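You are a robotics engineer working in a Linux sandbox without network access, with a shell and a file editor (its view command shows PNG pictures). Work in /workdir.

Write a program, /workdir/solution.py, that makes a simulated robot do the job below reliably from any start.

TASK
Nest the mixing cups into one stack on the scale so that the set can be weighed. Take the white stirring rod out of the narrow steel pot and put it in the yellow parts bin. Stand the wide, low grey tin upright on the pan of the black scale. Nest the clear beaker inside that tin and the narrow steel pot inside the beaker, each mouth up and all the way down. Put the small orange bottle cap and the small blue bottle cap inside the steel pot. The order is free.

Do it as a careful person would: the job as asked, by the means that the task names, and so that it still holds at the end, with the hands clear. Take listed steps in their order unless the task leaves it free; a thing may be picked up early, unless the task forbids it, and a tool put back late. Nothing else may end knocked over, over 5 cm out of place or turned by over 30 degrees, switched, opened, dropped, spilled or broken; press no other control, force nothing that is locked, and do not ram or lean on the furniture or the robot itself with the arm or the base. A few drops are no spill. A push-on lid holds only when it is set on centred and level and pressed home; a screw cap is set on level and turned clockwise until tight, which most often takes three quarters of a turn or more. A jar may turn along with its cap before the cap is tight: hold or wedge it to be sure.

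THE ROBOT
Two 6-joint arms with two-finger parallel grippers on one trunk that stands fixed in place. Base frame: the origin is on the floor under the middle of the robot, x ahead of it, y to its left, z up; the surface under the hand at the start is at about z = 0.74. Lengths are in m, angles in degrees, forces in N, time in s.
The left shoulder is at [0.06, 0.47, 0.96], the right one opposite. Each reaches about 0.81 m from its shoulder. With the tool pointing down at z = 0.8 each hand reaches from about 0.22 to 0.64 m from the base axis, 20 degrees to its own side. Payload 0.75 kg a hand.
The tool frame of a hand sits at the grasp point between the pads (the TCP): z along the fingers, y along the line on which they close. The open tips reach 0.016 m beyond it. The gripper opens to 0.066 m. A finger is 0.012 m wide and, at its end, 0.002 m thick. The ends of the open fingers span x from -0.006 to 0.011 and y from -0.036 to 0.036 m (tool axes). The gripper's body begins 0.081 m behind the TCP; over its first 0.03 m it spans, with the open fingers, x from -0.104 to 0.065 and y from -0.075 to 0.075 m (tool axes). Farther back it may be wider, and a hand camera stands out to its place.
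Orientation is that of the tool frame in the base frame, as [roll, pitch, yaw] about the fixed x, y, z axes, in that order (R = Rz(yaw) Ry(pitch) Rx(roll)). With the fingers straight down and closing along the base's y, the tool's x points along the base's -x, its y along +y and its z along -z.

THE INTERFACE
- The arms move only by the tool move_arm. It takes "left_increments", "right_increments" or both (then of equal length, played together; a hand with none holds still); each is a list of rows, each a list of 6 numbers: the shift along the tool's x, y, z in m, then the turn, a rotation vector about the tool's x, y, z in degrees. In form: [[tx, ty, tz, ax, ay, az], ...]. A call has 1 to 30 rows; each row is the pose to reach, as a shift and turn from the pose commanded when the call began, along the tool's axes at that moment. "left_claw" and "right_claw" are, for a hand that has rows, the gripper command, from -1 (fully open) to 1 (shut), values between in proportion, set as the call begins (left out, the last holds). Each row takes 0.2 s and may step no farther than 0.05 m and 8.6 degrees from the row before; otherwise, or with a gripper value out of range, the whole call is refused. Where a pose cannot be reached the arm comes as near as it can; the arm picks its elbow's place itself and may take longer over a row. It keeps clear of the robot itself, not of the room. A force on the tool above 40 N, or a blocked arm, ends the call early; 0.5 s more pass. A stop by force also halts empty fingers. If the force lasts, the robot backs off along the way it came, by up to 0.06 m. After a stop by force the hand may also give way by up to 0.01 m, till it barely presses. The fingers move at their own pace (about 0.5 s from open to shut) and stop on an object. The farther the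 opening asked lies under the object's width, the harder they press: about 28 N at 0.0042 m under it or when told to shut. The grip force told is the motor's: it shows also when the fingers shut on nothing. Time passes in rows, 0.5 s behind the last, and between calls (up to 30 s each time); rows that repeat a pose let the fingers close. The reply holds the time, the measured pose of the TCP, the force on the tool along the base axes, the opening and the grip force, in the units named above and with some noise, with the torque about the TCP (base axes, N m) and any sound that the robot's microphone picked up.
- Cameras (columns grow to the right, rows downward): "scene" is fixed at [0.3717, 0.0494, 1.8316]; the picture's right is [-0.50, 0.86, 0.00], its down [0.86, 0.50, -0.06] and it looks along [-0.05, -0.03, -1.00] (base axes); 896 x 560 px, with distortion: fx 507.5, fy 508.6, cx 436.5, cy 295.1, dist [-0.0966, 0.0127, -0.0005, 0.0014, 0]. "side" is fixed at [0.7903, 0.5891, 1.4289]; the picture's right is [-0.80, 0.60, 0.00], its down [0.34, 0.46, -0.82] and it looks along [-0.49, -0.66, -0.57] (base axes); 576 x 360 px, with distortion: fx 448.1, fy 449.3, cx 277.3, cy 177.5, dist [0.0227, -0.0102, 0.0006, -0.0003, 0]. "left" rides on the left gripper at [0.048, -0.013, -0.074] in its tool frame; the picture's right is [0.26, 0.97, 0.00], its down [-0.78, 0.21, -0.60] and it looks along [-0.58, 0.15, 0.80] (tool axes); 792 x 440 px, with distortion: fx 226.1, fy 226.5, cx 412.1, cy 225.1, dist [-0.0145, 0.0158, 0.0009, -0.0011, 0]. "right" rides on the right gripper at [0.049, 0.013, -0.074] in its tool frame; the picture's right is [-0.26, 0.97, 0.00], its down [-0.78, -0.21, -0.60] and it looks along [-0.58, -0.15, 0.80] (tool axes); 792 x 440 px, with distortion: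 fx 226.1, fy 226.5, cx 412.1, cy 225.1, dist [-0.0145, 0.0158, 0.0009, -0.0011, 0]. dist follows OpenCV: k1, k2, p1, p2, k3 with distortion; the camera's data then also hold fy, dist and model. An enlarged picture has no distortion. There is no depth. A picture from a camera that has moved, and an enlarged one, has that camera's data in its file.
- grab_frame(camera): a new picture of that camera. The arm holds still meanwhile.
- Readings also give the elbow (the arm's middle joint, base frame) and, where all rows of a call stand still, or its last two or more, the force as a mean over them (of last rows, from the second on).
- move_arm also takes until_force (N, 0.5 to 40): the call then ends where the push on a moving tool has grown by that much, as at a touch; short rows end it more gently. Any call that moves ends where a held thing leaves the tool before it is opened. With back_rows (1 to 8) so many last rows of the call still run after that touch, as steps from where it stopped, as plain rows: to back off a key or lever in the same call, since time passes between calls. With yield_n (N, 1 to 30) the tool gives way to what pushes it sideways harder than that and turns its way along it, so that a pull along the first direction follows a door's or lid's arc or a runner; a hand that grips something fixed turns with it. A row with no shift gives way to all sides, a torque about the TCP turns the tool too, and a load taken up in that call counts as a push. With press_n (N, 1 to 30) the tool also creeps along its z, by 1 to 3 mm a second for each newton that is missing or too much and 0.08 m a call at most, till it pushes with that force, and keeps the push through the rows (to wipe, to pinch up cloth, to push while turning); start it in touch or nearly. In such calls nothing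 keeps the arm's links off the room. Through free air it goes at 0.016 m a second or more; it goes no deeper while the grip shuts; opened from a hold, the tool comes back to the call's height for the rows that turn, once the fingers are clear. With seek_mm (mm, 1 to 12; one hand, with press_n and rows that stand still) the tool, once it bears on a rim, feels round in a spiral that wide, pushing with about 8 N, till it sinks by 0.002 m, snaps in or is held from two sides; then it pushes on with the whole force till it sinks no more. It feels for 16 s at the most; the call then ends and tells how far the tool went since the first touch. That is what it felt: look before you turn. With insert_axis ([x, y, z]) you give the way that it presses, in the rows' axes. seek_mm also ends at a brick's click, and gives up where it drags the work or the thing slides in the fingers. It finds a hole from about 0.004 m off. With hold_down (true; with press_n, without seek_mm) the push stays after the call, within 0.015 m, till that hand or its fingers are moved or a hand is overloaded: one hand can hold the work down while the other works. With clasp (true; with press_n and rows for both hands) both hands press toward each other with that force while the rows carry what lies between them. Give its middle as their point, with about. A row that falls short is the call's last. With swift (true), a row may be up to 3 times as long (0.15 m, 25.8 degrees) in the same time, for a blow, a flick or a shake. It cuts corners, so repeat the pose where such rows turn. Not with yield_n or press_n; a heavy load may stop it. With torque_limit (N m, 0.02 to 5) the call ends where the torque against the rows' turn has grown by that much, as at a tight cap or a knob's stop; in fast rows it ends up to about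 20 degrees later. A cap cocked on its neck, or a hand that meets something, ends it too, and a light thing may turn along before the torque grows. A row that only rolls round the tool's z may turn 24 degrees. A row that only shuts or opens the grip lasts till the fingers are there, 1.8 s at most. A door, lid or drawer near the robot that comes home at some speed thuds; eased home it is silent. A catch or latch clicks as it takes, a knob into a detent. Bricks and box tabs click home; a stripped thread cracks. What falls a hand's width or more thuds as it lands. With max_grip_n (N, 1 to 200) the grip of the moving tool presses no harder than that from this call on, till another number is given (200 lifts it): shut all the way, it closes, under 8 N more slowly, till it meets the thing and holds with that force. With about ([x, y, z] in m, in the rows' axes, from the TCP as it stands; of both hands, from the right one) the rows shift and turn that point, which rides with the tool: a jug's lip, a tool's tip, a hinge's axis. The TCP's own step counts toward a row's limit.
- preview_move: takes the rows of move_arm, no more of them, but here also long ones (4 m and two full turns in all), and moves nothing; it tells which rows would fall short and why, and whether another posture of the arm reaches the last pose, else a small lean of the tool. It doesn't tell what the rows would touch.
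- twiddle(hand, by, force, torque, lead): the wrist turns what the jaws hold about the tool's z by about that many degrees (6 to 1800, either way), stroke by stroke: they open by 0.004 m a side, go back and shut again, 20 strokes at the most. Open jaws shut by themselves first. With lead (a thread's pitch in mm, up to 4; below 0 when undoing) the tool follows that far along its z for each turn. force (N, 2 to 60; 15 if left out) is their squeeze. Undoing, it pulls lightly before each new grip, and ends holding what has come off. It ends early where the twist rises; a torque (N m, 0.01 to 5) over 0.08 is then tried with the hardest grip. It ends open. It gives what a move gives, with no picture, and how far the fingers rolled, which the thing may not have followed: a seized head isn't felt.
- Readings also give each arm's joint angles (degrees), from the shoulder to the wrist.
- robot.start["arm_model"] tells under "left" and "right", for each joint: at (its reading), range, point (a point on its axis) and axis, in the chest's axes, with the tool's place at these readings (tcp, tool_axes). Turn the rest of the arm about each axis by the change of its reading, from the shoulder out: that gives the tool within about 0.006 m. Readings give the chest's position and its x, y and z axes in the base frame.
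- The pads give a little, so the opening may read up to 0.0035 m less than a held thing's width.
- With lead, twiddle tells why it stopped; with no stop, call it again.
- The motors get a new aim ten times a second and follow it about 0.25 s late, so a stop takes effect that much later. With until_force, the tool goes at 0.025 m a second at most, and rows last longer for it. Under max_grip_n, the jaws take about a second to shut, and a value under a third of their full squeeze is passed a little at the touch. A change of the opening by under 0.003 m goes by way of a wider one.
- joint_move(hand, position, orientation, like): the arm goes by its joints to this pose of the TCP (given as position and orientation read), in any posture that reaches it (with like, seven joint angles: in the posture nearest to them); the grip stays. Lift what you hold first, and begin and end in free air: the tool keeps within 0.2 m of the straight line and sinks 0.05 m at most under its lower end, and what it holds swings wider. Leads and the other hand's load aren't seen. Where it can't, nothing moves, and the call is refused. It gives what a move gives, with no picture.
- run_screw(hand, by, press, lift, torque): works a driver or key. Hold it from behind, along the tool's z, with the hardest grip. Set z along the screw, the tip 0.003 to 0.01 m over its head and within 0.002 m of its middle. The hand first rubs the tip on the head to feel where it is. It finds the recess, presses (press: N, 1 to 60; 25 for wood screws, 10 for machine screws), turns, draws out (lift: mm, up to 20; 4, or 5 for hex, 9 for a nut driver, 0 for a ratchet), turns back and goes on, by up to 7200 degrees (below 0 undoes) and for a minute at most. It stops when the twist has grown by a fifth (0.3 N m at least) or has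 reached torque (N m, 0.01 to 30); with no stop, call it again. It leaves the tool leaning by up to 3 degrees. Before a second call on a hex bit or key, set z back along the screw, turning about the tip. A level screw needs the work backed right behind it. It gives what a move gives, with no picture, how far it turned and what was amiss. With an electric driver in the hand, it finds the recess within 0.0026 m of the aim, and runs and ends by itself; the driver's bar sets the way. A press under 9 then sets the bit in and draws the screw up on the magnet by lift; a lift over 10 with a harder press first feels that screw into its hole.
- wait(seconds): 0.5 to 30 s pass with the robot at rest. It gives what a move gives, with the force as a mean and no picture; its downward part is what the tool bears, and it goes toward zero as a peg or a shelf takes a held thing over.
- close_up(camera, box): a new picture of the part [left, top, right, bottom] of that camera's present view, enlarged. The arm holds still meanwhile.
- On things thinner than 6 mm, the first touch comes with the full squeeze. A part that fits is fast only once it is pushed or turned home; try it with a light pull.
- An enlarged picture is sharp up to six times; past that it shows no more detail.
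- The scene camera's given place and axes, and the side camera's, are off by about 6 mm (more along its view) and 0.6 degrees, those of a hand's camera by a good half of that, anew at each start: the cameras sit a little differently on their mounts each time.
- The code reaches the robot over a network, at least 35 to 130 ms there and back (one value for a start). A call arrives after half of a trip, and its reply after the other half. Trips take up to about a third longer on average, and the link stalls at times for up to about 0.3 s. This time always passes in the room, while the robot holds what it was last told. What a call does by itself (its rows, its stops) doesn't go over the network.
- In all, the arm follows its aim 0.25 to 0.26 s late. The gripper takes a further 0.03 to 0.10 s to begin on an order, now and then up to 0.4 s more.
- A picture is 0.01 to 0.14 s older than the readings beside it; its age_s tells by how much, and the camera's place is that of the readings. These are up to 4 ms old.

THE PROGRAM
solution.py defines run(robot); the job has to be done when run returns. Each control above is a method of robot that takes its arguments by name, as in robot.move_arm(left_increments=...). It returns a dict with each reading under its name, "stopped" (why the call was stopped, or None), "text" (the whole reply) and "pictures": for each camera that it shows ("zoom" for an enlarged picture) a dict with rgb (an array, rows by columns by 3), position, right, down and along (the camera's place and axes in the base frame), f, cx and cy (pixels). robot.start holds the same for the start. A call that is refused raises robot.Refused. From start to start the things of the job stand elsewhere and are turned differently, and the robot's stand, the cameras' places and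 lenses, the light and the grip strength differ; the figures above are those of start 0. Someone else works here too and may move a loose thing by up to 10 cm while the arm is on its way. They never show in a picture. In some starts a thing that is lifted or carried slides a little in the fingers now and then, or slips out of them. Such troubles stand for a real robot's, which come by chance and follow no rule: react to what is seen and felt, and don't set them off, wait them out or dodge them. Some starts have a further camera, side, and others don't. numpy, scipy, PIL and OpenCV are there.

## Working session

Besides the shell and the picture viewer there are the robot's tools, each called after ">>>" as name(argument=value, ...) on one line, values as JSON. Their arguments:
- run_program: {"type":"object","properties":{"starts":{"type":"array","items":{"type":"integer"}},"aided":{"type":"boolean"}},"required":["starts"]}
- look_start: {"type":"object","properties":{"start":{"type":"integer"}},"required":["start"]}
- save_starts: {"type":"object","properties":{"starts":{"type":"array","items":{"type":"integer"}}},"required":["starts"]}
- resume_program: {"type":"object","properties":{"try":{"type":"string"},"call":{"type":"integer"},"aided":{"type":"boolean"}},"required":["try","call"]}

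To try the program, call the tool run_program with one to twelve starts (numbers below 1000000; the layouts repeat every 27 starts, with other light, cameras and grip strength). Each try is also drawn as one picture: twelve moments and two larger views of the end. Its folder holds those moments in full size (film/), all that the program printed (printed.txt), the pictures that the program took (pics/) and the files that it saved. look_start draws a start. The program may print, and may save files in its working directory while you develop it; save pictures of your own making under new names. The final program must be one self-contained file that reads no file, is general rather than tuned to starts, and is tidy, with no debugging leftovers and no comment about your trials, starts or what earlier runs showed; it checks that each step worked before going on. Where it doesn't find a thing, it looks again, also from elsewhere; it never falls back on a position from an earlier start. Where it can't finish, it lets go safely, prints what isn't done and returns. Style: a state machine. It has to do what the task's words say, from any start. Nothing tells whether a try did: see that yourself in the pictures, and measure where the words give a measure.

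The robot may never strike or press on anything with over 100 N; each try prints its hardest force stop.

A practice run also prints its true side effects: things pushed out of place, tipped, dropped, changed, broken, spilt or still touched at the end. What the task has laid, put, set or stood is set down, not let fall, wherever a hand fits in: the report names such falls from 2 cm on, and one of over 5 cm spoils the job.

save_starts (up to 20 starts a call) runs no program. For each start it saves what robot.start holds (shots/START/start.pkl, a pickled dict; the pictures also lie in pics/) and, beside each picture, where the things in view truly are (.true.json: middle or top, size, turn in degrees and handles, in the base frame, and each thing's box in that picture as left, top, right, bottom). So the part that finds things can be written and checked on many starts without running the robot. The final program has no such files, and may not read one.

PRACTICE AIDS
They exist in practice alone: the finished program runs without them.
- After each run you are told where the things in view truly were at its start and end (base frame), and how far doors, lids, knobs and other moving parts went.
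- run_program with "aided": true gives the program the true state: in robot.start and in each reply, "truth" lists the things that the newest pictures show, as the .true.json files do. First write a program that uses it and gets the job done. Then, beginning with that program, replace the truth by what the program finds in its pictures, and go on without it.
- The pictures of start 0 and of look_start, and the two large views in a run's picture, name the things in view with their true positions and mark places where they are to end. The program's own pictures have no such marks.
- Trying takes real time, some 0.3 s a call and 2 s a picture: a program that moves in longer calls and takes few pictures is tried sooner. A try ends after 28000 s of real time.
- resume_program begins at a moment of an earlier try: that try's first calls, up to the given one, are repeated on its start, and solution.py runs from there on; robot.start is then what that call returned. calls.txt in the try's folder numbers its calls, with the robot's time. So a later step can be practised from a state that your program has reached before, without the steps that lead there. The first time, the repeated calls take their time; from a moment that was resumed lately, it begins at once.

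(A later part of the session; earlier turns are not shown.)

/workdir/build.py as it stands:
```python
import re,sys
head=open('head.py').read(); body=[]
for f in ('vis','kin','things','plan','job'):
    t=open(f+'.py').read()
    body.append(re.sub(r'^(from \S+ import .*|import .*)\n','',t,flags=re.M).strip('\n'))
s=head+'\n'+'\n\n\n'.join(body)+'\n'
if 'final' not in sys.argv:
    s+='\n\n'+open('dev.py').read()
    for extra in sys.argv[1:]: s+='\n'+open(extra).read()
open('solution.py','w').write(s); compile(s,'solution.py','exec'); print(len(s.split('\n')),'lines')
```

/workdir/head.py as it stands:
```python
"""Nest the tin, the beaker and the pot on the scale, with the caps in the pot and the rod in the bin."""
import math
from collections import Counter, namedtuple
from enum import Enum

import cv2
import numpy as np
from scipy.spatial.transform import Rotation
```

```bash
cd /workdir; cat plan.py
```

```text
from things import *
from collections import Counter, namedtuple

# How a thing is gripped: the opening before, the fingers' distance from its axis, their depth under its top,
# the widths that show a good hold, and the opening that lets it go.
Grip = namedtuple("Grip", "opening wall depth widths release")
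GRIPS = {
    "rod": Grip(0.04, 0.0, 0.007, (0.001, 0.014), 0.02),
    "tin": Grip(0.034, 0.0432, 0.015, (0.0005, 0.008), 0.012),
    "beaker": Grip(0.034, 0.0345, 0.015, (0.0005, 0.008), 0.012),
    "pot": Grip(0.03, 0.03, 0.011, (0.0005, 0.008), 0.009),
    **{cap: Grip(0.056, 0.0, 0.009, (0.032, 0.039), 0.04) for cap in CAPS},
}
HOVER = 0.01
SNUG_DEPTH = 0.06  # how far the pot slides into the beaker before it has to be pushed


def gripper_points(opening):
    """Points all over the underside of a gripper, from between its tips."""
    body = [box_corners(np.linspace(*xs, 4), np.linspace(*ys, 7), [-back]) for xs, ys, back in BODY]
    hulls = finger_hulls(opening)
    blades = [hull[:4] + part * (hull[4:8] - hull[:4]) for hull in hulls[::2] for part in (0.25, 0.5, 0.75)]
    return np.vstack(body + hulls + blades)


def tilt_cost(tilt):
    return max(tilt - 12, 0) ** 2 / 100 + max(12 - tilt, 0) / 30


def ceiling(hand, place, axes):
    """The point over a place from which a hand comes down to it: as high as it easily reaches."""
    lifts = [lift for lift in np.arange(0, 1.04 - place[2], 0.01) if hand.stretch(place + lift * UP, axes) < STRETCH - 0.01]
    return place + max(lifts, default=0) * UP


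class Transfer:
    """One way to take a round thing somewhere: the hand, its tilt and yaw, and the side of the wall it pinches."""

    def __init__(self, bench, name, host, target, hand, tilt, yaw, side):
        self.bench, self.name, self.host, self.target = bench, name, host, target
        self.hand, self.tilt, self.yaw, self.side = hand, tilt, math.radians(yaw), side
        self.grip, self.source = GRIPS[name], bench.at[name]
        self.key = name, hand.name, yaw, side

    def attitude(self, tip):
        return pointing(self.hand.heading(tip) + self.yaw, self.tilt)

    def pose(self, top):
        """The tool's pose when the thing's top is at a place."""
        offset = [0.6 * self.grip.depth * math.tan(math.radians(self.tilt)), self.side * self.grip.wall, -self.grip.depth]
        tip = top
        for _ in range(3):
            tip = top + about_up(self.hand.heading(tip) + self.yaw) @ offset
        return tip, self.attitude(tip)

    def pick_pose(self):
        return self.pose(self.source.centre)

    def look_pose(self):
        tip, axes = self.pose(self.source.centre + (self.grip.depth + 0.06) * UP)
        tip = tip + 0.02 * unit(axes[:, 0] * [1, 1, 0])
        return tip, self.attitude(tip)

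    def near_pose(self):
        return self.pose(self.source.centre + (self.grip.depth + 0.015) * UP)

    def hover(self):
        """Where the thing's top is just before it goes down."""
        mouth = self.bench.mouth(self.host) if self.host else self.target[2] - HEIGHT[self.name]
        return np.r_[self.target[:2], mouth + HEIGHT[self.name] + HOVER]

    def beside(self):
        """Where the thing waits, on the side it comes from, while the camera looks past it at its host."""
        if self.host not in VESSELS:
            return self.hover()
        back, across, _ = -about_up(self.hand.heading(self.target) + self.yaw).T
        widest = "tin" if self.bench.is_in(self.host, "tin") else self.host
        gap = SHAPES[widest].radius + SHAPES[self.name].radius + 0.016
        side = math.copysign(gap, (self.source.centre - self.target) @ across)
        return self.hover() + side * across + np.clip(0.002 * (self.tilt - 12), 0, 0.036) * back

    def stations(self):
        """The places on the way from there at which the camera looks again."""
        across = self.attitude(self.target)[:, 1]
        return [self.hover() + part * ((self.beside() - self.hover()) @ across) * across for part in (0.35, 0)]

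    def stops(self):
        return [self.look_pose(), self.pick_pose(), self.pose(self.beside()), self.pose(self.hover()), self.pose(self.target)]

    def posture_cost(self):
        usual_side = 1 if self.hand.name == "right" else -1
        return tilt_cost(self.tilt) + 4 * abs(self.yaw) + (self.side == -usual_side) * (0.6 + self.tilt / 12 * (self.host == "beaker"))

    def cost(self):
        """How awkward this way is: posture, nearness to other things and reach over unknown ground."""
        stops, cost = self.stops(), self.posture_cost()
        if max(self.hand.stretch(*stop) for stop in stops) > STRETCH:
            return math.inf
        for (tip, axes), opening, ignored in ((stops[1], self.grip.opening, self.ignored_at_pick()),
                                              (stops[-1], self.grip.release, (self.name, self.host) + CAPS)):
            points = tip + gripper_points(opening) @ axes.T
            cost += 400 * max(0.016 - self.bench.clearance(points, ignored), 0)
            cost += 12 * max(self.bench.outside(points[points[:, 0] > tip[0] - 0.03]).max(), 0)
        return cost

    def ignored_at_pick(self):
        return self.name, self.bench.carrier(self.name, self.source.centre)

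    def is_possible(self):
        try:
            self.hand.path(self.hand.tip, self.hand.joints(), self.stops(), 0.06)
        except Blocked:
            return False
        tip, axes = self.pick_pose()
        return self.hand.clears_robot(tip - [0.005, 0, 0.005], axes)


class RodTransfer(Transfer):
    """One way to take the rod by an end and lay it in the bin, its free end first."""

    SLOPE = 15

    def __init__(self, bench, hand, end, roll, heading):
        self.bench, self.name, self.host, self.hand = bench, "rod", "bin", hand
        self.grip, self.source = GRIPS["rod"], bench.at["rod"]
        self.along, self.roll = end * self.source.axes[:, 0], roll
        self.azimuth = math.atan2(self.along[1], self.along[0])
        self.tilt = math.degrees(math.asin(self.along[2])) - self.SLOPE
        self.heading = heading + math.atan2(*bench.at["bin"].axes[1::-1, 0])
        self.skewness = abs(math.sin(heading))
        self.leans = bench.is_in("rod", "pot")
        self.key = "rod", hand.name, end, roll

    def pick_pose(self):
        axes = pointing(self.azimuth, self.tilt, self.roll)
        return self.source.centre + 0.062 * self.along + (self.grip.depth if self.leans else 0) * axes[:, 2], axes

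    def look_pose(self):
        tip, axes = self.pick_pose()
        if self.leans:
            return tip - 0.06 * unit(self.along * [1, 1, 0]) + 0.04 * UP, pointing(self.azimuth, 22, self.roll)
        return tip + 0.07 * UP, axes

    def near_pose(self):
        tip, axes = self.pick_pose()
        return tip - 0.03 * axes[:, 2], axes

    def lifted_pose(self):
        tip, axes = self.pick_pose()
        return tip + (0.021 * unit(self.along * [1, 1, 0]) + 0.095 * UP if self.leans else 0.04 * UP), axes

    def lay_pose(self, lift=0.0):
        """Upright in the bin, as deep as the gripper's body clears its rim."""
        tip = self.bench.at["bin"].centre + about_up(self.heading) @ [0.056, 0, lift - 0.088]
        return tip, pointing(self.heading, 0, self.roll)

    def stops(self):
        return [self.look_pose(), self.pick_pose(), self.lifted_pose(), self.lay_pose(0.155), self.lay_pose()]

    def posture_cost(self):
        yaws = [(heading + math.radians(self.roll) - self.hand.heading(tip) + np.pi) % (2 * np.pi) - np.pi
                for heading, (tip, _) in ((self.azimuth, self.pick_pose()), (self.heading, self.lay_pose()))]
        return 0.3 * abs(yaws[0]) + 0.3 * abs(yaws[1] - yaws[0]) + self.skewness + self.roll / 90


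class Push:
    """One way to press the pot home in the beaker: the hand, and the least tilt that it needs."""

    name = "pot"

    def __init__(self, bench, hand, tilt):
        self.bench, self.hand, self.tilt = bench, hand, tilt
        self.corner_tilt = max(27, tilt + 6)
        self.key = "push", hand.name

    def pose(self, out, up, tilt):
        """The tool's pose with its tips so far beyond the beaker's axis and so high over its rim."""
        rim = self.bench.at["beaker"].centre
        heading = self.hand.heading(rim)
        return rim + about_up(heading) @ [out, 0, up], pointing(heading, tilt)

    def look_pose(self, tilt):
        return self.pose(-0.015 - 0.001 * tilt, 0.05, tilt)

    def cost(self):
        stops = self.look_pose(self.tilt), self.pose(0, 0.025, self.tilt), self.pose(0.03, 0.01, self.corner_tilt)
        return self.tilt / 10 if max(self.hand.stretch(*stop) for stop in stops) < STRETCH - 0.004 else math.inf

    def is_possible(self):
        return True


class Planner:
    """Chooses the next transfer."""

    ORDER = ("rod", "tin", "beaker") + CAPS + ("pot",)
    RELAY_COST = 2.5

    def __init__(self, bench, hands):
        self.bench, self.hands = bench, hands
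        self.failures = Counter()

    def tries_left(self, name):
        return sum(count for key, count in self.failures.items() if key[0] == name or (key[0], name) == ("push", "pot")) < 6

    def is_ready(self, name):
        """Whether a thing is to be moved, and everything that must come before that has been done."""
        bench = self.bench
        if name not in bench.at or HOST[name] not in bench.at or bench.is_done(name) or not self.tries_left(name):
            return False
        if name == "beaker":
            return bench.is_done("tin")
        if name == "pot":
            return bench.is_done("beaker") and not bench.is_in("rod", "pot")
        return name not in CAPS or not bench.is_in("rod", "pot")

    def next(self):
        for name in filter(self.is_ready, self.ORDER):
            if name == "rod":
                transfer = self.best(self.rod_ways())[1]
            elif name == "pot" and self.bench.is_in("pot", "beaker"):
                transfer = self.best([Push(self.bench, hand, tilt) for hand in self.hands for tilt in range(8, 37, 2)])[1]
            else:
                transfer = self.round_transfer(name)
            if transfer:
                return transfer
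        return None

    def best(self, ways):
        """The cheapest way that the arm can follow, with its cost."""
        priced = sorted(((way.cost() + 1.2 * self.failures[way.key], way) for way in ways), key=lambda pair: pair[0])
        return next((pair for pair in priced[:40] if pair[0] < 30 and pair[1].is_possible()), (math.inf, None))

    def rod_ways(self):
        ends = (1,) if self.bench.is_in("rod", "pot") else (1, -1)
        return [RodTransfer(self.bench, hand, end, roll, math.radians(half + off)) for hand in self.hands
                for end in ends for roll in (0, 180) for half in (0, 180) for off in (-30, -15, 0, 15, 30)]

    def ways(self, name, host, target):
        return [Transfer(self.bench, name, host, target, hand, tilt, yaw, side) for hand in self.hands
                for tilt in range(0, 41, 2) for yaw in (0, -15, 15, -30, 30) for side in ((0,) if name in CAPS else (1, -1))]

    def target(self, name):
        """Where a thing's top is when it is let go at its host."""
        top = self.bench.at[HOST[name]].centre
        if name in CAPS:
            return np.r_[top[:2], self.bench.mouth("pot") + GRIPS[name].depth - 0.007]
        if name == "pot":
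            return top + (HEIGHT[name] - SNUG_DEPTH) * UP
        if name == "tin":
            toward = min(((hand.chain.shoulder + hand.bias - top) * [1, 1, 0] for hand in self.hands),
                         key=lambda way: np.linalg.norm(top + way - self.bench.at[name].centre))
            top = top + unit(toward) * np.clip(np.linalg.norm(toward) - 0.61, 0, 0.014)
        return top + (HEIGHT[name] - FLOOR_DEPTH[HOST[name]]) * UP

    def round_transfer(self, name):
        """Straight to the host, or first to a spot of the bench from which that is much easier."""
        host, target, source = HOST[name], self.target(name), self.bench.at[name]
        cost, choice = self.best(self.ways(name, host, target))
        for spot in self.spots(name, target) if cost > self.RELAY_COST + 1.5 else ():
            first_cost, first = self.best(self.ways(name, None, spot))
            self.bench.at[name] = Pose(spot)
            total = first_cost + self.best(self.ways(name, host, target))[0] + self.RELAY_COST
            self.bench.at[name] = source
            if total < cost:
                cost, choice = total, first
        return choice

    def spots(self, name, target):
        """Free places on the bench for a thing, those first that need the least reach on its way to a target."""
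        bench, radius = self.bench, SHAPES[name].radius
        grid = level_grid(*AREA, 0.01, BENCH + HEIGHT[name]).reshape(-1, 3)
        gaps = np.min([bench.beyond(other, grid) - radius - (0.012 if other == "scale" else 0.025)
                       for other in bench.at if other != name and not bench.is_in(other, name)], 0)
        grid = grid[(gaps > 0) & (bench.outside(grid) < -radius)]

        def strain(end):
            reach = [np.maximum(*(np.linalg.norm((place - hand.chain.shoulder - hand.bias)[..., :2], axis=-1)
                                  for place in (grid, end))) for hand in self.hands]
            return np.maximum(np.min(reach, 0) - 0.58, 0) ** 2

        merit = -strain(bench.at[name].centre) - strain(target) - 0.004 * np.linalg.norm(grid - bench.at[name].centre, axis=1)
        return [grid[index] for index in best_apart(grid, merit, 6, 0.025)] if len(grid) else []
```

```bash
cd /workdir; cat vis.py
```

```text
import math
import cv2
import numpy as np
from scipy.spatial.transform import Rotation

UP = np.array([0.0, 0.0, 1.0])


def unit(v):
    v = np.asarray(v, float)
    return v / np.maximum(np.linalg.norm(v, axis=-1, keepdims=True), 1e-12)


def turn(rotvec):
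    return Rotation.from_rotvec(rotvec).as_matrix()


def rotvec_of(matrix):
    return Rotation.from_matrix(matrix).as_rotvec()


def about_up(angle):
    return turn(angle * UP)


def swing(a, b):
    """The least rotation that takes direction a to direction b."""
    a, b = unit(a), unit(b)
    cross = np.cross(a, b)
    return turn(unit(cross) * math.atan2(np.linalg.norm(cross), a @ b))


def angle_between(a, b):
    return math.degrees(math.acos(np.clip(unit(a) @ unit(b), -1, 1)))


class View:
    """A picture with its camera model and a mask of what is hidden in it."""

    def __init__(self, picture):
        self.rgb = np.ascontiguousarray(picture["rgb"])
        self.height, self.width = self.rgb.shape[:2]
        self.place = np.array(picture["position"], float)
        u, _, v = np.linalg.svd(np.array([picture[k] for k in ("right", "down", "along")], float).T)
        self.axes = u @ v
        self.focal = np.array([picture["f"], picture.get("fy", picture["f"])], float)
        self.centre = np.array([picture["cx"], picture["cy"]], float)
        self.dist = np.array(picture.get("dist", [0.0] * 5), float)
        self.hidden = np.zeros((self.height, self.width), np.uint8)
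        self._cache = {}

    def depth(self, points):
        return (np.asarray(points) - self.place) @ self.axes[:, 2]

    def project(self, points):
        local = (np.asarray(points) - self.place) @ self.axes
        xy = local[..., :2] / np.maximum(local[..., 2:], 1e-3)
        if self.dist.any():
            xy = np.clip(xy, -2.2, 2.2)
            k1, k2, p1, p2, k3 = self.dist
            x, y = xy[..., 0], xy[..., 1]
            r2 = x * x + y * y
            gain = 1 + r2 * (k1 + r2 * (k2 + r2 * k3))
            xy = np.stack([x * gain + 2 * p1 * x * y + p2 * (r2 + 2 * x * x),
                           y * gain + 2 * p2 * x * y + p1 * (r2 + 2 * y * y)], -1)
        return xy * self.focal + self.centre

    def ray(self, pixels):
        pixels = np.asarray(pixels, float)
        matrix = np.array([[self.focal[0], 0, self.centre[0]], [0, self.focal[1], self.centre[1]], [0, 0, 1]])
        xy = cv2.undistortPointsIter(pixels.reshape(-1, 1, 2), matrix, self.dist, None, None, (3, 30, 1e-8))
        xy = xy.reshape(pixels.shape)
        return np.concatenate([xy, np.ones_like(xy[..., :1])], -1) @ self.axes.T

    def on_level(self, pixels, z):
        ray = self.ray(pixels)
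        return self.place + ray * ((z - self.place[2]) / ray[..., 2:])

    def pixel_size(self, point):
        return self.depth(point) / self.focal[0]

    def sample(self, image, pixels):
        pixels = np.asarray(pixels, np.float32)
        flat = pixels.reshape(-1, pixels.shape[-2], 2)
        out = cv2.remap(image, flat, None, cv2.INTER_LINEAR, borderMode=cv2.BORDER_REPLICATE)
        return out.reshape(pixels.shape[:-1] + image.shape[2:])

    def shows(self, pixels):
        u, v = np.rint(pixels[..., 0]).astype(int), np.rint(pixels[..., 1]).astype(int)
        inside = (u >= 2) & (v >= 2) & (u < self.width - 2) & (v < self.height - 2)
        return inside & (self.hidden[np.clip(v, 0, self.height - 1), np.clip(u, 0, self.width - 1)] == 0)

    def hide(self, points, margin=3):
        """Mask the convex outline of some points of space."""
        hull = cv2.convexHull(np.clip(self.project(points), -9000, 9000).astype(np.int32))
        cv2.fillConvexPoly(self.hidden, hull, 1)
        cv2.polylines(self.hidden, [hull], True, 1, 2 * margin + 1)

    def tone(self, mix):
        """The picture as one channel, in units of its grain."""
        if mix not in self._cache:
            tone = cv2.GaussianBlur(np.sqrt(self.rgb.astype(np.float32) + 6) @ np.float32(mix), (0, 0), 0.7)
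            slope = cv2.Sobel(cv2.blur(tone, (1, 7)), -1, 1, 0) / 8
            grain = np.median(np.abs(slope - cv2.blur(slope, (7, 1)))) * 1.5
            self._cache[mix] = tone / max(grain, 0.012)
        return self._cache[mix]

    def edge_maps(self, mix, shrink):
        """For eight directions, how clear an edge lies near each pixel of the picture made smaller."""
        if (mix, shrink) not in self._cache:
            tone = cv2.resize(self.tone(mix), None, fx=1 / shrink, fy=1 / shrink, interpolation=cv2.INTER_AREA)
            gx, gy = (cv2.Sobel(tone, -1, *order) / 8 for order in ((1, 0), (0, 1)))
            x, y = np.meshgrid(np.arange(-5, 6), np.arange(-5, 6))
            maps = []
            for angle in np.arange(8) * np.pi / 8:
                c, s = math.cos(angle), math.sin(angle)
                kernel = np.exp(-(x * c + y * s) ** 2 / 0.4 - (y * c - x * s) ** 2 / 12).astype(np.float32)
                across = np.abs(cv2.filter2D(c * gx + s * gy, -1, kernel / kernel.sum()))
                along = cv2.filter2D(np.abs(c * gy - s * gx), -1, kernel / kernel.sum())
                edge = np.maximum(across - 0.8 * along, 0)
                maps.append(cv2.GaussianBlur(cv2.dilate(clarity(edge), np.ones((2, 2))), (0, 0), 0.7))
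            self._cache[mix, shrink] = np.array(maps)
        return self._cache[mix, shrink]


def clarity(slope):
    """From 0 for grain to 1 for a strong edge."""
    return np.clip(np.log(np.maximum(slope, 1.5) / 1.5) / math.log(12), 0, 1) ** 0.7


class Pose:
    """Where a shape was found, and how well the picture bears that out."""

    def __init__(self, centre, axes=None):
        self.centre = np.array(centre, float)
        self.axes = np.eye(3) if axes is None else axes
        self.score = self.support = self.seen = 0.0

    @property
    def axis(self):
        return self.axes[:, 2]

    def points(self, local):
        return self.centre + np.asarray(local) @ self.axes.T


def arc(radius, z, first, last, count, weight=1.0):
    angles = first + (last - first) * (np.arange(count) + 0.5) / count
    c, s, zero = np.cos(angles), np.sin(angles), np.zeros(count)
    return np.c_[radius * c, radius * s, zero + z, -s, c, zero, zero + weight]


def segment(a, b, count, weight=1.0):
    a, b = np.array(a, float), np.array(b, float)
    steps = (np.arange(count)[:, None] + 0.5) / count
    return np.c_[a + steps * (b - a), np.tile(unit(b - a), (count, 1)), np.full(count, weight)]


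GREY = (1 / 3, 1 / 3, 1 / 3)


class Cylinder:
    """A round thing; its origin is the middle of its top."""

    def __init__(self, rings, radii, height, body_weight, mix=GREY):
        self.rings, self.radii, self.height, self.body_weight, self.mix = rings, radii, height, body_weight, mix
        self.radius = self.size = radii[0]
        hoop = arc(1, 0, 0, 2 * np.pi, 24)[:, :3]
        self.corners = np.vstack([hoop * rings[0][0], hoop * radii[1] - height * UP])

    def edges(self, eye):
        parts = [arc(radius, z, 0, 2 * np.pi, 60) for radius, z in self.rings]
        top, foot = self.radii
        off, level = math.hypot(eye[0], eye[1]), top + (top - foot) * eye[2] / self.height
        if off > level * 1.1 and self.body_weight:
            facing, half = math.atan2(eye[1], eye[0]), math.acos(level / off)
            parts.append(arc(foot, -self.height, facing - half, facing + half, int(4 + 20 * half), self.body_weight))
            count = int(np.clip(25 * self.height * (off - level) / (abs(eye[2]) + self.height) / top, 1, 14))
            for side in (facing - half, facing + half):
                out = np.array([math.cos(side), math.sin(side), 0])
                parts.append(segment(top * out - 0.003 * UP, foot * out - (self.height - 0.003) * UP,
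                                     count, self.body_weight))
        return np.vstack(parts)


class Wire:
    """A thing given by a fixed set of edges."""

    def __init__(self, parts, size, mix=GREY):
        self.parts, self.size, self.mix = np.vstack(parts), size, mix
        self.corners = self.parts[:, :3]

    def edges(self, eye):
        return self.parts


class Block:
    """A convex thing given by its corners; its edges are its silhouette."""

    def __init__(self, corners, size, mix=GREY):
        self.corners, self.size, self.mix = np.array(corners, float), size, mix

    def edges(self, eye):
        local = (self.corners - eye) @ swing(UP, self.corners.mean(0) - eye)
        ring = self.corners[cv2.convexHull(np.float32(local[:, :2] / local[:, 2:]), returnPoints=False)[:, 0]]
        return np.vstack([segment(a, b, 1 + int(10 * np.linalg.norm(b - a) / self.size))
                          for a, b in zip(ring, np.roll(ring, 1, 0))])


class Pair:
    """A round thing with a second one nested in it, at a known offset."""

    def __init__(self, outer, inner, offset):
        self.outer, self.inner, self.offset = outer, inner, offset
        self.size, self.mix = outer.size, outer.mix
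        self.corners = np.vstack([outer.corners, inner.corners + offset])

    def edges(self, eye):
        rim = np.vstack([arc(radius, z, 0, 2 * np.pi, 60) for radius, z in self.inner.rings])
        return np.vstack([self.outer.edges(eye), rim + np.r_[self.offset, 0, 0, 0, 0]])


def box_corners(xs, ys, zs):
    return np.array([[x, y, z] for x in xs for y in ys for z in zs], float)


def outline(view, shape, pose):
    """A shape's edge samples: points in space, pixels, normals in the picture, weights."""
    edges = shape.edges(pose.axes.T @ (view.place - pose.centre))
    points = pose.centre + edges[:, :3] @ pose.axes.T
    pixels = view.project(points)
    tangent = unit(view.project(points + 1e-4 * edges[:, 3:6] @ pose.axes.T) - pixels)
    return points, pixels, np.c_[tangent[:, 1], -tangent[:, 0]], edges[:, 6]


def edge_jacobian(view, pose, points, pixels, normals):
    """How far each edge sample moves across its edge for a shift and a turn of the shape."""
    slope = np.stack([((view.project(points + 1e-4 * step) - pixels) * normals).sum(1) / 1e-4 for step in np.eye(3)], 1)
    return np.c_[slope, np.cross(points - pose.centre, slope)]


def moved(pose, twist):
    return Pose(pose.centre + twist[:3], turn(twist[3:]) @ pose.axes)


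def sweep(view, shape, pose, twists, shrink):
    """Coarse score of a shape at each of many small displacements from a pose."""
    points, _, normals, weights = outline(view, shape, pose)
    maps = view.edge_maps(shape.mix, shrink)
    bins = np.rint(np.arctan2(normals[:, 1], normals[:, 0]) * 8 / np.pi).astype(int) % 8
    scores = []
    for chunk in np.array_split(twists, 1 + len(twists) // 1000):
        pixels = view.project(pose.centre + chunk[:, None, :3] + (points - pose.centre) @ turn(-chunk[:, 3:]))
        u, v = (np.clip((pixels[..., k] + 0.5) / shrink + 0.5, 0, maps.shape[2 - k] - 1).astype(int) for k in (0, 1))
        scores.append(np.where(view.shows(pixels), maps[bins, v, u], UNSEEN) @ weights / weights.sum())
    return np.concatenate(scores)


UNSEEN = 0.25


def best_apart(places, scores, count, gap):
    """Indices of the best places that lie at least `gap` apart."""
    chosen, scores = [], scores.copy()
    while len(chosen) < count and scores.max() > -1:
        chosen.append(int(scores.argmax()))
        scores[np.linalg.norm(places - places[chosen[-1]], axis=1) < gap] = -2
    return chosen


def edge_profiles(view, mix, pixels, normals, span):
    """Edge clarity along each normal, kept at its peaks only, with their exact offsets."""
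    offsets = np.arange(-math.ceil(span) - 1.5, math.ceil(span) + 2, 0.5)
    tangents = np.c_[-normals[:, 1], normals[:, 0]]
    line = pixels[:, None] + offsets[:, None] * normals[:, None]
    tone = sum(view.sample(view.tone(mix), line + k * tangents[:, None]) for k in (-3, -1.5, 0, 1.5, 3)) / 5
    slope = np.abs(tone[:, 3:] - tone[:, :-3]) / 1.5
    before, here, after = slope[:, :-2], slope[:, 1:-1], slope[:, 2:]
    peak = (here > before) & (here >= after)
    exact = (offsets[3:] + offsets[:-3])[1:-1] / 2 + 0.25 * (after - before) / np.maximum(2 * here - before - after, 1e-6)
    return np.where(peak, clarity(here), 0), np.where(peak, exact, 0)


def refine(view, shape, start, prior, spread, widths):
    """Pull a shape onto the picture's edges. `spread` is the doubt about `prior`: three shifts, three turns."""
    pose = Pose(start.centre, start.axes)
    stiffness = np.diag(1 / np.maximum(spread, 1e-7) ** 2)
    for index, width in enumerate(widths):
        points, pixels, normals, weights = outline(view, shape, pose)
        visible = weights * view.shows(pixels)
        away = np.r_[pose.centre - prior.centre, rotvec_of(pose.axes @ prior.axes.T)]
        clear, offsets = edge_profiles(view, shape.mix, pixels, normals, 2.5 * width)
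        match = clear * np.exp(-0.5 * (offsets / width) ** 2)
        pick = np.arange(len(match)), match.argmax(1)
        if index < len(widths) - 1:
            trust = visible * match[pick] / (width * width + 1.0)
            jacobian = edge_jacobian(view, pose, points, pixels, normals)
            pose = moved(pose, np.linalg.solve(jacobian.T @ (jacobian * trust[:, None]) + stiffness,
                                               jacobian.T @ (trust * offsets[pick]) - stiffness @ away))
    pose.seen = visible.sum() / weights.sum()
    pose.support = float(match[pick] @ visible / max(visible.sum(), 1e-6))
    pose.score = pose.support * pose.seen + UNSEEN * (1 - pose.seen) - 0.004 * away @ stiffness @ away
    return pose


def locate(view, shape, prior, shift, lean=0.0, yaw=0.0):
    """Find a shape within `shift` (x, y, z) of a prior pose, leaning or turned by up to some degrees."""
    random = np.random.default_rng(0)
    limits = np.maximum(np.r_[shift, np.radians([lean, lean, yaw])], 1e-7)
    spread = 0.7 * limits
    points, pixels, normals, weights = outline(view, shape, prior)
    jacobian = edge_jacobian(view, prior, points, pixels, normals)
    metric = jacobian.T @ (jacobian * weights[:, None]) / weights.sum()
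    shrink = 2 ** int(np.clip(round(math.log2(max(shape.size / view.pixel_size(prior.centre), 1) / 22)), 0, 3))
    twists = random.uniform(-1, 1, (5000, 6)) * limits
    for level in (shrink, shrink, max(shrink // 2, 1)):
        scores = sweep(view, shape, prior, twists, level) - 0.004 * ((twists / spread) ** 2).sum(1)
        root = np.linalg.cholesky(metric / level ** 2 + np.diag(4 / spread ** 2))
        parents = twists[best_apart(twists @ root, scores, 30, 0.9)]
        children = 0.45 * random.standard_normal((60, len(parents), 6)) @ np.linalg.inv(root)
        twists = np.vstack([parents, (parents + children).reshape(-1, 6)])
    fine = max(1.0, level / 1.6)
    found = [refine(view, shape, moved(prior, twist), prior, spread, fine * np.array([2, 1.6, 1.3, 1.3, 1, 1, 1]))
             for twist in parents[:12]]
    return refine(view, shape, max(found, key=lambda pose: pose.score), prior, spread, [1.4 * fine] * 3 + [fine] * 4)


def finger_point(opening, side, x, y, back):
    return [x, side * (opening / 2 + y), -back]


def finger_wire(opening):
    """The outline of both finger blades, from the middle between their tips."""
    parts = []
    for side in (-1, 1):
        ends = [finger_point(opening, side, *p) for p in (
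            (0.0038, 0, 0), (-0.0038, 0, 0), (-0.0055, 0.0002, 0.002), (-0.0224, 0.0048, 0.05),
            (0.0052, 0.0032, 0.002), (0.011, 0.015, 0.03))]
        parts += [segment(*ends[0:2], 10), segment(*ends[2:4], 20), segment(*ends[4:6], 20)]
    return Wire(parts, 0.02)


def finger_hulls(opening):
    """Convex pieces that together cover both fingers."""
    blade = [(x, y, back) for back, xs, ys in ((0, (-0.005, 0.005), (0, 0.0025)),
                                               (0.05, (-0.0226, 0.0155), (0.0048, 0.024)))
             for x in xs for y in ys]
    root = [(x, y, back) for back, xs, ys in ((0.05, (-0.0226, 0.018), (0.0048, 0.024)),
                                              (0.058, (-0.026, 0.027), (0.0055, 0.027)),
                                              (0.07, (-0.031, 0.027), (0.0065, 0.027)),
                                              (0.085, (-0.024, 0.018), (0.0065, 0.027)))
            for x in xs for y in ys]
    return [np.array([finger_point(opening, side, *p) for p in piece]) for side in (-1, 1) for piece in (blade, root)]
```

```bash
cd /workdir; python build.py; cat resume.txt | head -5
```

```text
1790 lines
cat: resume.txt: No such file or directory
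```

>>> run_program(starts=[54,55,57,59,61,63], aided=true)

```text
start 54: the program ran to its end; ended at 988 s after 686 calls; force stops 7, the hardest at 46 N; side effects: none; picture: runs/029_start54/film.png
truly, at the start (base frame, m): stirring rod middle [0.319, 0.101, 0.816], turned -90.0 degrees; repair kit bin middle [0.458, 0.24, 0.802], turned -1.0 degrees; scrap tin middle [0.326, -0.236, 0.77], turned -1.0 degrees; bench scale pan top [0.487, -0.07, 0.758], turned -90.0 degrees; lab beaker middle [0.52, -0.26, 0.787], turned -4.0 degrees; stirrer pot middle [0.319, 0.12, 0.78], turned -90.0 degrees; lid middle [0.299, 0.0, 0.748], turned -90.0 degrees; lid middle [0.299, -0.13, 0.748], turned -90.0 degrees; bench scale tare button middle [0.383, -0.125, 0.759], slid to -0.0 (shut 0.0, open 0.002); bench scale middle [0.469, -0.07, 0.749], turned -90.0 degrees; bore gauge middle [0.649, -0.25, 0.91], turned -90.0 degrees; stator middle [0.5, -0.55, 0.907], turned 95.0 degrees
truly, at the end (base frame, m): stirring rod middle [0.458, 0.234, 0.75], turned -92.0 degrees; repair kit bin middle [0.458, 0.24, 0.802], turned -1.0 degrees; scrap tin middle [0.538, 0.008, 0.788], turned 7.0 degrees; bench scale pan top [0.487, -0.07, 0.758], turned -90.0 degrees; lab beaker middle [0.539, 0.008, 0.809], turned 61.0 degrees; stirrer pot middle [0.54, 0.01, 0.815], turned -54.0 degrees; lid middle [0.537, 0.001, 0.802], turned -33.0 degrees; lid middle [0.541, 0.003, 0.787], turned -37.0 degrees; stator middle [0.5, -0.55, 0.907], turned 95.0 degrees; pad of route cards middle [0.37, 0.5, 0.745], turned -90.0 degrees; sponge middle [0.4, 0.65, 0.756]; bench scale tare button middle [0.383, -0.125, 0.759], slid to -0.0 (shut 0.0, open 0.002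)
truly, parts that move: bench scale tare button slides from 0 (shut) to 2 (open) mm: -0 at the start, -0 to -0 on the way, -0 at the end; barcode scanner trigger turns from 0 (shut) to 12 (open) degrees: -0 at the start, -0 to -0 on the way, -0 at the end; air valve turns from 0 (shut) to 90 (open) degrees: 90 at the start, 90 to 90 on the way, 90 at the end; earthing finger slides from 0 (shut) to 12 (open) mm: 6 at the start, 6 to 6 on the way, 6 at the end
approach: the beaker is not where it was seen
press: the pot is not to be made out in the beaker
press: the right arm stopped: stopped in row 4 (right hand): the force on the tool passed its limit at 40 N (the readings are from after the stop); the commanded pose is now the measured one
press: the right arm stopped: stopped in row 2 (right hand): the force on the tool passed its limit at 40 N (the readings are from after the stop); the commanded pose is now the measured one
press: the left arm stopped: stopped in row 3 (left hand): the force on the tool passed its limit at 40 N (the readings are from after the stop); the commanded pose is now the measured one
press: the right arm stopped: stopped in row 3 (right hand): the force on the tool passed its limit at 41 N (the readings are from after the stop); the commanded pose is now the measured one
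press: the right arm stopped: stopped in row 6 (right hand): the force on the tool passed its limit at 46 N (the readings are from after the stop); the commanded pose is now the measured one
approach: the right arm stopped: stopped in row 3 (right hand): the force on the tool passed its limit at 43 N (the readings are from after the stop); the commanded pose is now the measured one
approach: the right arm stopped: stopped in row 3 (right hand): the force on the tool passed its limit at 42 N (the readings are from after the stop); the commanded pose is now the measured one
approach: the tin is not where it was seen
approach: the right arm stopped: fell short
approach: the tin is not where it was seen
approach: the tin is not where it was seen
Not done: the tin is not in or on the scale; the pot is not in or on the beaker.

start 55: the program ran to its end; ended at 770 s after 505 calls; force stops 1, the hardest at 40 N; side effects: none; picture: runs/029_start55/film.png
truly, at the start (base frame, m): stirring rod middle [0.35, 0.189, 0.816], turned -90.0 degrees; repair kit bin middle [0.54, 0.268, 0.802], turned 0.0 degrees; scrap tin middle [0.319, -0.25, 0.77], turned 75.0 degrees; bench scale pan top [0.518, 0.018, 0.758], turned -90.0 degrees; lab beaker middle [0.444, -0.222, 0.787], turned -70.0 degrees; stirrer pot middle [0.35, 0.208, 0.78], turned -90.0 degrees; lid middle [0.33, 0.088, 0.748], turned -90.0 degrees; lid middle [0.33, -0.042, 0.748], turned -90.0 degrees; bench scale tare button middle [0.414, -0.037, 0.759], slid to -0.0 (shut 0.0, open 0.002); bench scale middle [0.5, 0.018, 0.749], turned -90.0 degrees
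truly, at the end (base frame, m): stirring rod middle [0.538, 0.268, 0.75], turned 91.0 degrees; repair kit bin middle [0.54, 0.268, 0.802], turned 0.0 degrees; scrap tin middle [0.507, 0.003, 0.788], turned 73.0 degrees; bench scale pan top [0.518, 0.018, 0.758], turned -90.0 degrees; lab beaker middle [0.505, 0.003, 0.809], turned -71.0 degrees; stirrer pot middle [0.506, 0.001, 0.828], turned -87.0 degrees; lid middle [0.504, -0.001, 0.816], turned -76.0 degrees; lid middle [0.507, -0.002, 0.8], turned -67.0 degrees; stator middle [0.5, -0.55, 0.907], turned 95.0 degrees; pad of route cards middle [0.37, 0.5, 0.745], turned -90.0 degrees; sponge middle [0.4, 0.65, 0.756]
truly, parts that move: bench scale tare button slides from 0 (shut) to 2 (open) mm: -0 at the start, -0 to -0 on the way, -0 at the end; barcode scanner trigger turns from 0 (shut) to 12 (open) degrees: -0 at the start, -0 to -0 on the way, -0 at the end; air valve turns from 0 (shut) to 90 (open) degrees: 90 at the start, 90 to 90 on the way, 90 at the end; earthing finger slides from 0 (shut) to 12 (open) mm: 6 at the start, 6 to 6 on the way, 6 at the end
align: the beaker is not where it was seen
lower: the left arm stopped: stopped in row 3 (left hand): the force on the tool passed its limit at 40 N (the readings are from after the stop); the commanded pose is now the measured one
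align: the beaker is not where it was seen
align: the beaker is not where it was seen
press: the pot still stands over the beaker
press: the pot still stands over the beaker
Not done: the pot is not in or on the beaker.

start 57: the program ran to its end; ended at 929 s after 518 calls; force stops 0; side effects: none; picture: runs/029_start57/film.png
truly, at the start (base frame, m): stirring rod middle [0.4, 0.15, 0.816], turned -90.0 degrees; repair kit bin middle [0.58, 0.277, 0.802], turned -175.0 degrees; scrap tin middle [0.425, -0.235, 0.77], turned 46.0 degrees; bench scale pan top [0.568, -0.021, 0.758], turned -90.0 degrees; lab beaker middle [0.559, -0.299, 0.787], turned 122.0 degrees; stirrer pot middle [0.4, 0.169, 0.78], turned -90.0 degrees; lid middle [0.38, 0.049, 0.748], turned -90.0 degrees; lid middle [0.38, -0.081, 0.748], turned -90.0 degrees; bench scale tare button middle [0.464, -0.076, 0.759], slid to -0.0 (shut 0.0, open 0.002); bench scale middle [0.55, -0.021, 0.749], turned -90.0 degrees
truly, at the end (base frame, m): stirring rod middle [0.581, 0.278, 0.75], turned 95.0 degrees; repair kit bin middle [0.58, 0.277, 0.802], turned -175.0 degrees; scrap tin middle [0.561, -0.026, 0.788], turned 55.0 degrees; bench scale pan top [0.568, -0.021, 0.758], turned -90.0 degrees; lab beaker middle [0.563, -0.03, 0.809], turned 148.0 degrees; stirrer pot middle [0.561, -0.029, 0.814], turned -113.0 degrees; lid middle [0.557, -0.027, 0.802], turned -99.0 degrees; lid middle [0.559, -0.03, 0.786], turned -96.0 degrees; pad of route cards middle [0.42, 0.5, 0.745], turned -90.0 degrees; stator middle [0.55, -0.55, 0.907], turned 95.0 degrees
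truly, parts that move: bench scale tare button slides from 0 (shut) to 2 (open) mm: -0 at the start, -0 to -0 on the way, -0 at the end; barcode scanner trigger turns from 0 (shut) to 12 (open) degrees: -0 at the start, -0 to -0 on the way, -0 at the end; air valve turns from 0 (shut) to 90 (open) degrees: 90 at the start, 90 to 90 on the way, 90 at the end; index button slides from 0 (shut) to 4 (open) mm: -0 at the start, -0 to -0 on the way, -0 at the end; emergency stop slides from 0 (shut) to 8 (open) mm: 0 at the start, 0 to 0 on the way, 0 at the end; call button slides from 0 (shut) to 4 (open) mm: -0 at the start, -0 to -0 on the way, -0 at the end; earthing finger slides from 0 (shut) to 12 (open) mm: 6 at the start, 6 to 6 on the way, 6 at the end
press: the pot still stands over the beaker
press: the pot still stands over the beaker
press: the pot still stands over the beaker
press: the beaker is not where it was seen
press: the pot is not to be made out in the beaker
press: the tin is not where it was seen
Not done: the pot is not in or on the beaker.

start 59: the program ran to its end; ended at 1158 s after 713 calls; force stops 4, the hardest at 48 N; side effects: none; picture: runs/029_start59/film.png
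truly, at the start (base frame, m): stirring rod middle [0.3, 0.209, 0.816], turned -90.0 degrees; repair kit bin middle [0.456, 0.291, 0.802], turned -21.0 degrees; scrap tin middle [0.263, -0.154, 0.77], turned 149.0 degrees; bench scale pan top [0.468, 0.038, 0.758], turned -90.0 degrees; lab beaker middle [0.399, -0.269, 0.787], turned 119.0 degrees; stirrer pot middle [0.3, 0.228, 0.78], turned -90.0 degrees; lid middle [0.28, 0.108, 0.748], turned -90.0 degrees; lid middle [0.28, -0.022, 0.748], turned -90.0 degrees; bench scale tare button middle [0.364, -0.017, 0.759], slid to -0.0 (shut 0.0, open 0.002); bench scale middle [0.45, 0.038, 0.749], turned -90.0 degrees
truly, at the end (base frame, m): stirring rod middle [0.453, 0.297, 0.75], turned -108.0 degrees; repair kit bin middle [0.456, 0.291, 0.802], turned -21.0 degrees; scrap tin middle [0.527, 0.032, 0.788], turned 161.0 degrees; bench scale pan top [0.468, 0.038, 0.758], turned -90.0 degrees; lab beaker middle [0.532, 0.032, 0.809], turned -179.0 degrees; stirrer pot middle [0.53, 0.032, 0.813], turned -89.0 degrees; lid middle [0.527, 0.033, 0.801], turned -75.0 degrees; lid middle [0.526, 0.035, 0.785], turned -68.0 degrees; stator middle [0.45, -0.5, 0.907], turned 95.0 degrees; pad of route cards middle [0.32, 0.55, 0.745], turned -90.0 degrees; earthing finger middle [0.571, -0.5, 0.809], slid to 0.006 (shut 0.0, open 0.012); index button middle [0.545, 0.615, 0.818], slid to -0.0 (shut 0.0, open 0.004); barcode scanner middle [0.64, 0.328, 0.836], turned 90.0 degrees
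truly, parts that move: bench scale tare button slides from 0 (shut) to 2 (open) mm: -0 at the start, -0 to -0 on the way, -0 at the end; index button slides from 0 (shut) to 4 (open) mm: -0 at the start, -0 to -0 on the way, -0 at the end; earthing finger slides from 0 (shut) to 12 (open) mm: 6 at the start, 6 to 6 on the way, 6 at the end; barcode scanner trigger turns from 0 (shut) to 12 (open) degrees: -0 at the start, -0 to -0 on the way, -0 at the end; air valve turns from 0 (shut) to 90 (open) degrees: 90 at the start, 90 to 90 on the way, 90 at the end
release: the right arm does not reach [ 0.5 -0.   0.8]
approach: the left arm stopped: stopped in row 4 (left hand): the force on the tool passed its limit at 48 N (the readings are from after the stop); the commanded pose is now the measured one
press: the pot is not to be made out in the beaker
press: the pot is not to be made out in the beaker
press: the pot is not all the way down
press: the left arm stopped: stopped in row 6 (left hand): the force on the tool passed its limit at 44 N (the readings are from after the stop); the commanded pose is now the measured one
press: the pot still stands over the beaker
press: the left arm stopped: stopped in row 3 (left hand): the force on the tool passed its limit at 40 N (the readings are from after the stop); the commanded pose is now the measured one
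approach: the tin is not where it was seen
approach: the left arm stopped: stopped in row 5 (left hand): the force on the tool passed its limit at 40 N (the readings are from after the stop); the commanded pose is now the measured one
approach: the tin is not where it was seen
approach: the tin is not where it was seen
Not done: the tin is not in or on the scale; the pot is not in or on the beaker.

start 61: the program ran to its end; ended at 542 s after 345 calls; force stops 0; side effects: none; picture: runs/029_start61/film.png
truly, at the start (base frame, m): stirring rod middle [0.35, 0.192, 0.816], turned -90.0 degrees; repair kit bin middle [0.502, 0.262, 0.802], turned -7.0 degrees; scrap tin middle [0.386, -0.187, 0.77], turned -58.0 degrees; bench scale pan top [0.518, 0.021, 0.758], turned -90.0 degrees; lab beaker middle [0.533, -0.153, 0.787], turned 56.0 degrees; stirrer pot middle [0.35, 0.211, 0.78], turned -90.0 degrees; lid middle [0.33, 0.091, 0.748], turned -90.0 degrees; lid middle [0.33, -0.039, 0.748], turned -90.0 degrees; bench scale tare button middle [0.414, -0.034, 0.759], slid to -0.0 (shut 0.0, open 0.002); bench scale middle [0.5, 0.021, 0.749], turned -90.0 degrees; bore gauge middle [0.68, -0.159, 0.91], turned -90.0 degrees
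truly, at the end (base frame, m): stirring rod middle [0.505, 0.263, 0.75], turned -99.0 degrees; repair kit bin middle [0.502, 0.262, 0.802], turned -7.0 degrees; scrap tin middle [0.509, 0.016, 0.788], turned -52.0 degrees; bench scale pan top [0.518, 0.021, 0.758], turned -90.0 degrees; lab beaker middle [0.51, 0.016, 0.809], turned 74.0 degrees; stirrer pot middle [0.511, 0.018, 0.813], turned -93.0 degrees; lid middle [0.507, 0.018, 0.801], turned -79.0 degrees; lid middle [0.51, 0.018, 0.785], turned -72.0 degrees; stator middle [0.5, -0.55, 0.907], turned 95.0 degrees; pad of route cards middle [0.37, 0.5, 0.745], turned -90.0 degrees; sponge middle [0.4, 0.65, 0.756]
truly, parts that move: bench scale tare button slides from 0 (shut) to 2 (open) mm: -0 at the start, -0 to -0 on the way, -0 at the end; barcode scanner trigger turns from 0 (shut) to 12 (open) degrees: -0 at the start, -0 to -0 on the way, -0 at the end; air valve turns from 0 (shut) to 90 (open) degrees: 90 at the start, 90 to 90 on the way, 90 at the end
press: the beaker is not where it was seen
press: the beaker is not where it was seen
press: the beaker is not where it was seen
press: the beaker is not where it was seen
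press: the beaker is not where it was seen
press: the beaker is not where it was seen
Not done: the pot is not in or on the beaker.

start 63: the program ran to its end; ended at 364 s after 354 calls; force stops 1, the hardest at 40 N; side effects: none; picture: runs/029_start63/film.png
truly, at the start (base frame, m): stirring rod middle [0.35, 0.151, 0.816], turned -90.0 degrees; repair kit bin middle [0.495, 0.214, 0.802], turned -4.0 degrees; scrap tin middle [0.378, -0.313, 0.77], turned 127.0 degrees; bench scale pan top [0.518, -0.02, 0.758], turned -90.0 degrees; lab beaker middle [0.422, -0.184, 0.787], turned 50.0 degrees; stirrer pot middle [0.35, 0.17, 0.78], turned -90.0 degrees; lid middle [0.33, 0.05, 0.748], turned -90.0 degrees; lid middle [0.33, -0.08, 0.748], turned -90.0 degrees; bench scale tare button middle [0.414, -0.075, 0.759], slid to -0.0 (shut 0.0, open 0.002); bench scale middle [0.5, -0.02, 0.749], turned -90.0 degrees; bore gauge middle [0.68, -0.2, 0.91], turned -90.0 degrees; barcode scanner middle [0.69, 0.27, 0.836], turned 90.0 degrees
truly, at the end (base frame, m): stirring rod middle [0.499, 0.208, 0.75], turned 86.0 degrees; repair kit bin middle [0.495, 0.214, 0.802], turned -4.0 degrees; scrap tin middle [0.414, -0.164, 0.77], turned 113.0 degrees; bench scale pan top [0.518, -0.02, 0.758], turned -90.0 degrees; lab beaker middle [0.411, -0.165, 0.791], turned 60.0 degrees; stirrer pot middle [0.349, 0.17, 0.78], turned -90.0 degrees; lid middle [0.342, 0.164, 0.768], turned -83.0 degrees; lid middle [0.348, 0.168, 0.752], turned -73.0 degrees; stator middle [0.5, -0.55, 0.907], turned 95.0 degrees; pad of route cards middle [0.37, 0.5, 0.745], turned -90.0 degrees; sponge middle [0.4, 0.65, 0.756]
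truly, parts that move: bench scale tare button slides from 0 (shut) to 2 (open) mm: -0 at the start, -0 to -0 on the way, -0 at the end; air valve turns from 0 (shut) to 90 (open) degrees: 90 at the start, 90 to 90 on the way, 90 at the end; earthing finger slides from 0 (shut) to 12 (open) mm: 6 at the start, 6 to 6 on the way, 6 at the end; barcode scanner trigger turns from 0 (shut) to 12 (open) degrees: -0 at the start, -0 to -0 on the way, -0 at the end
align: the right arm stopped: stopped in row 3 (right hand): the force on the tool passed its limit at 40 N (the readings are from after the stop); the commanded pose is now the measured one
lower: the beaker sticks in the tin
approach: the tin is not where it was seen
approach: the tin is not where it was seen
Not done: the tin is not in or on the scale; the beaker is not in or on the tin; the pot is not in or on the beaker.
```

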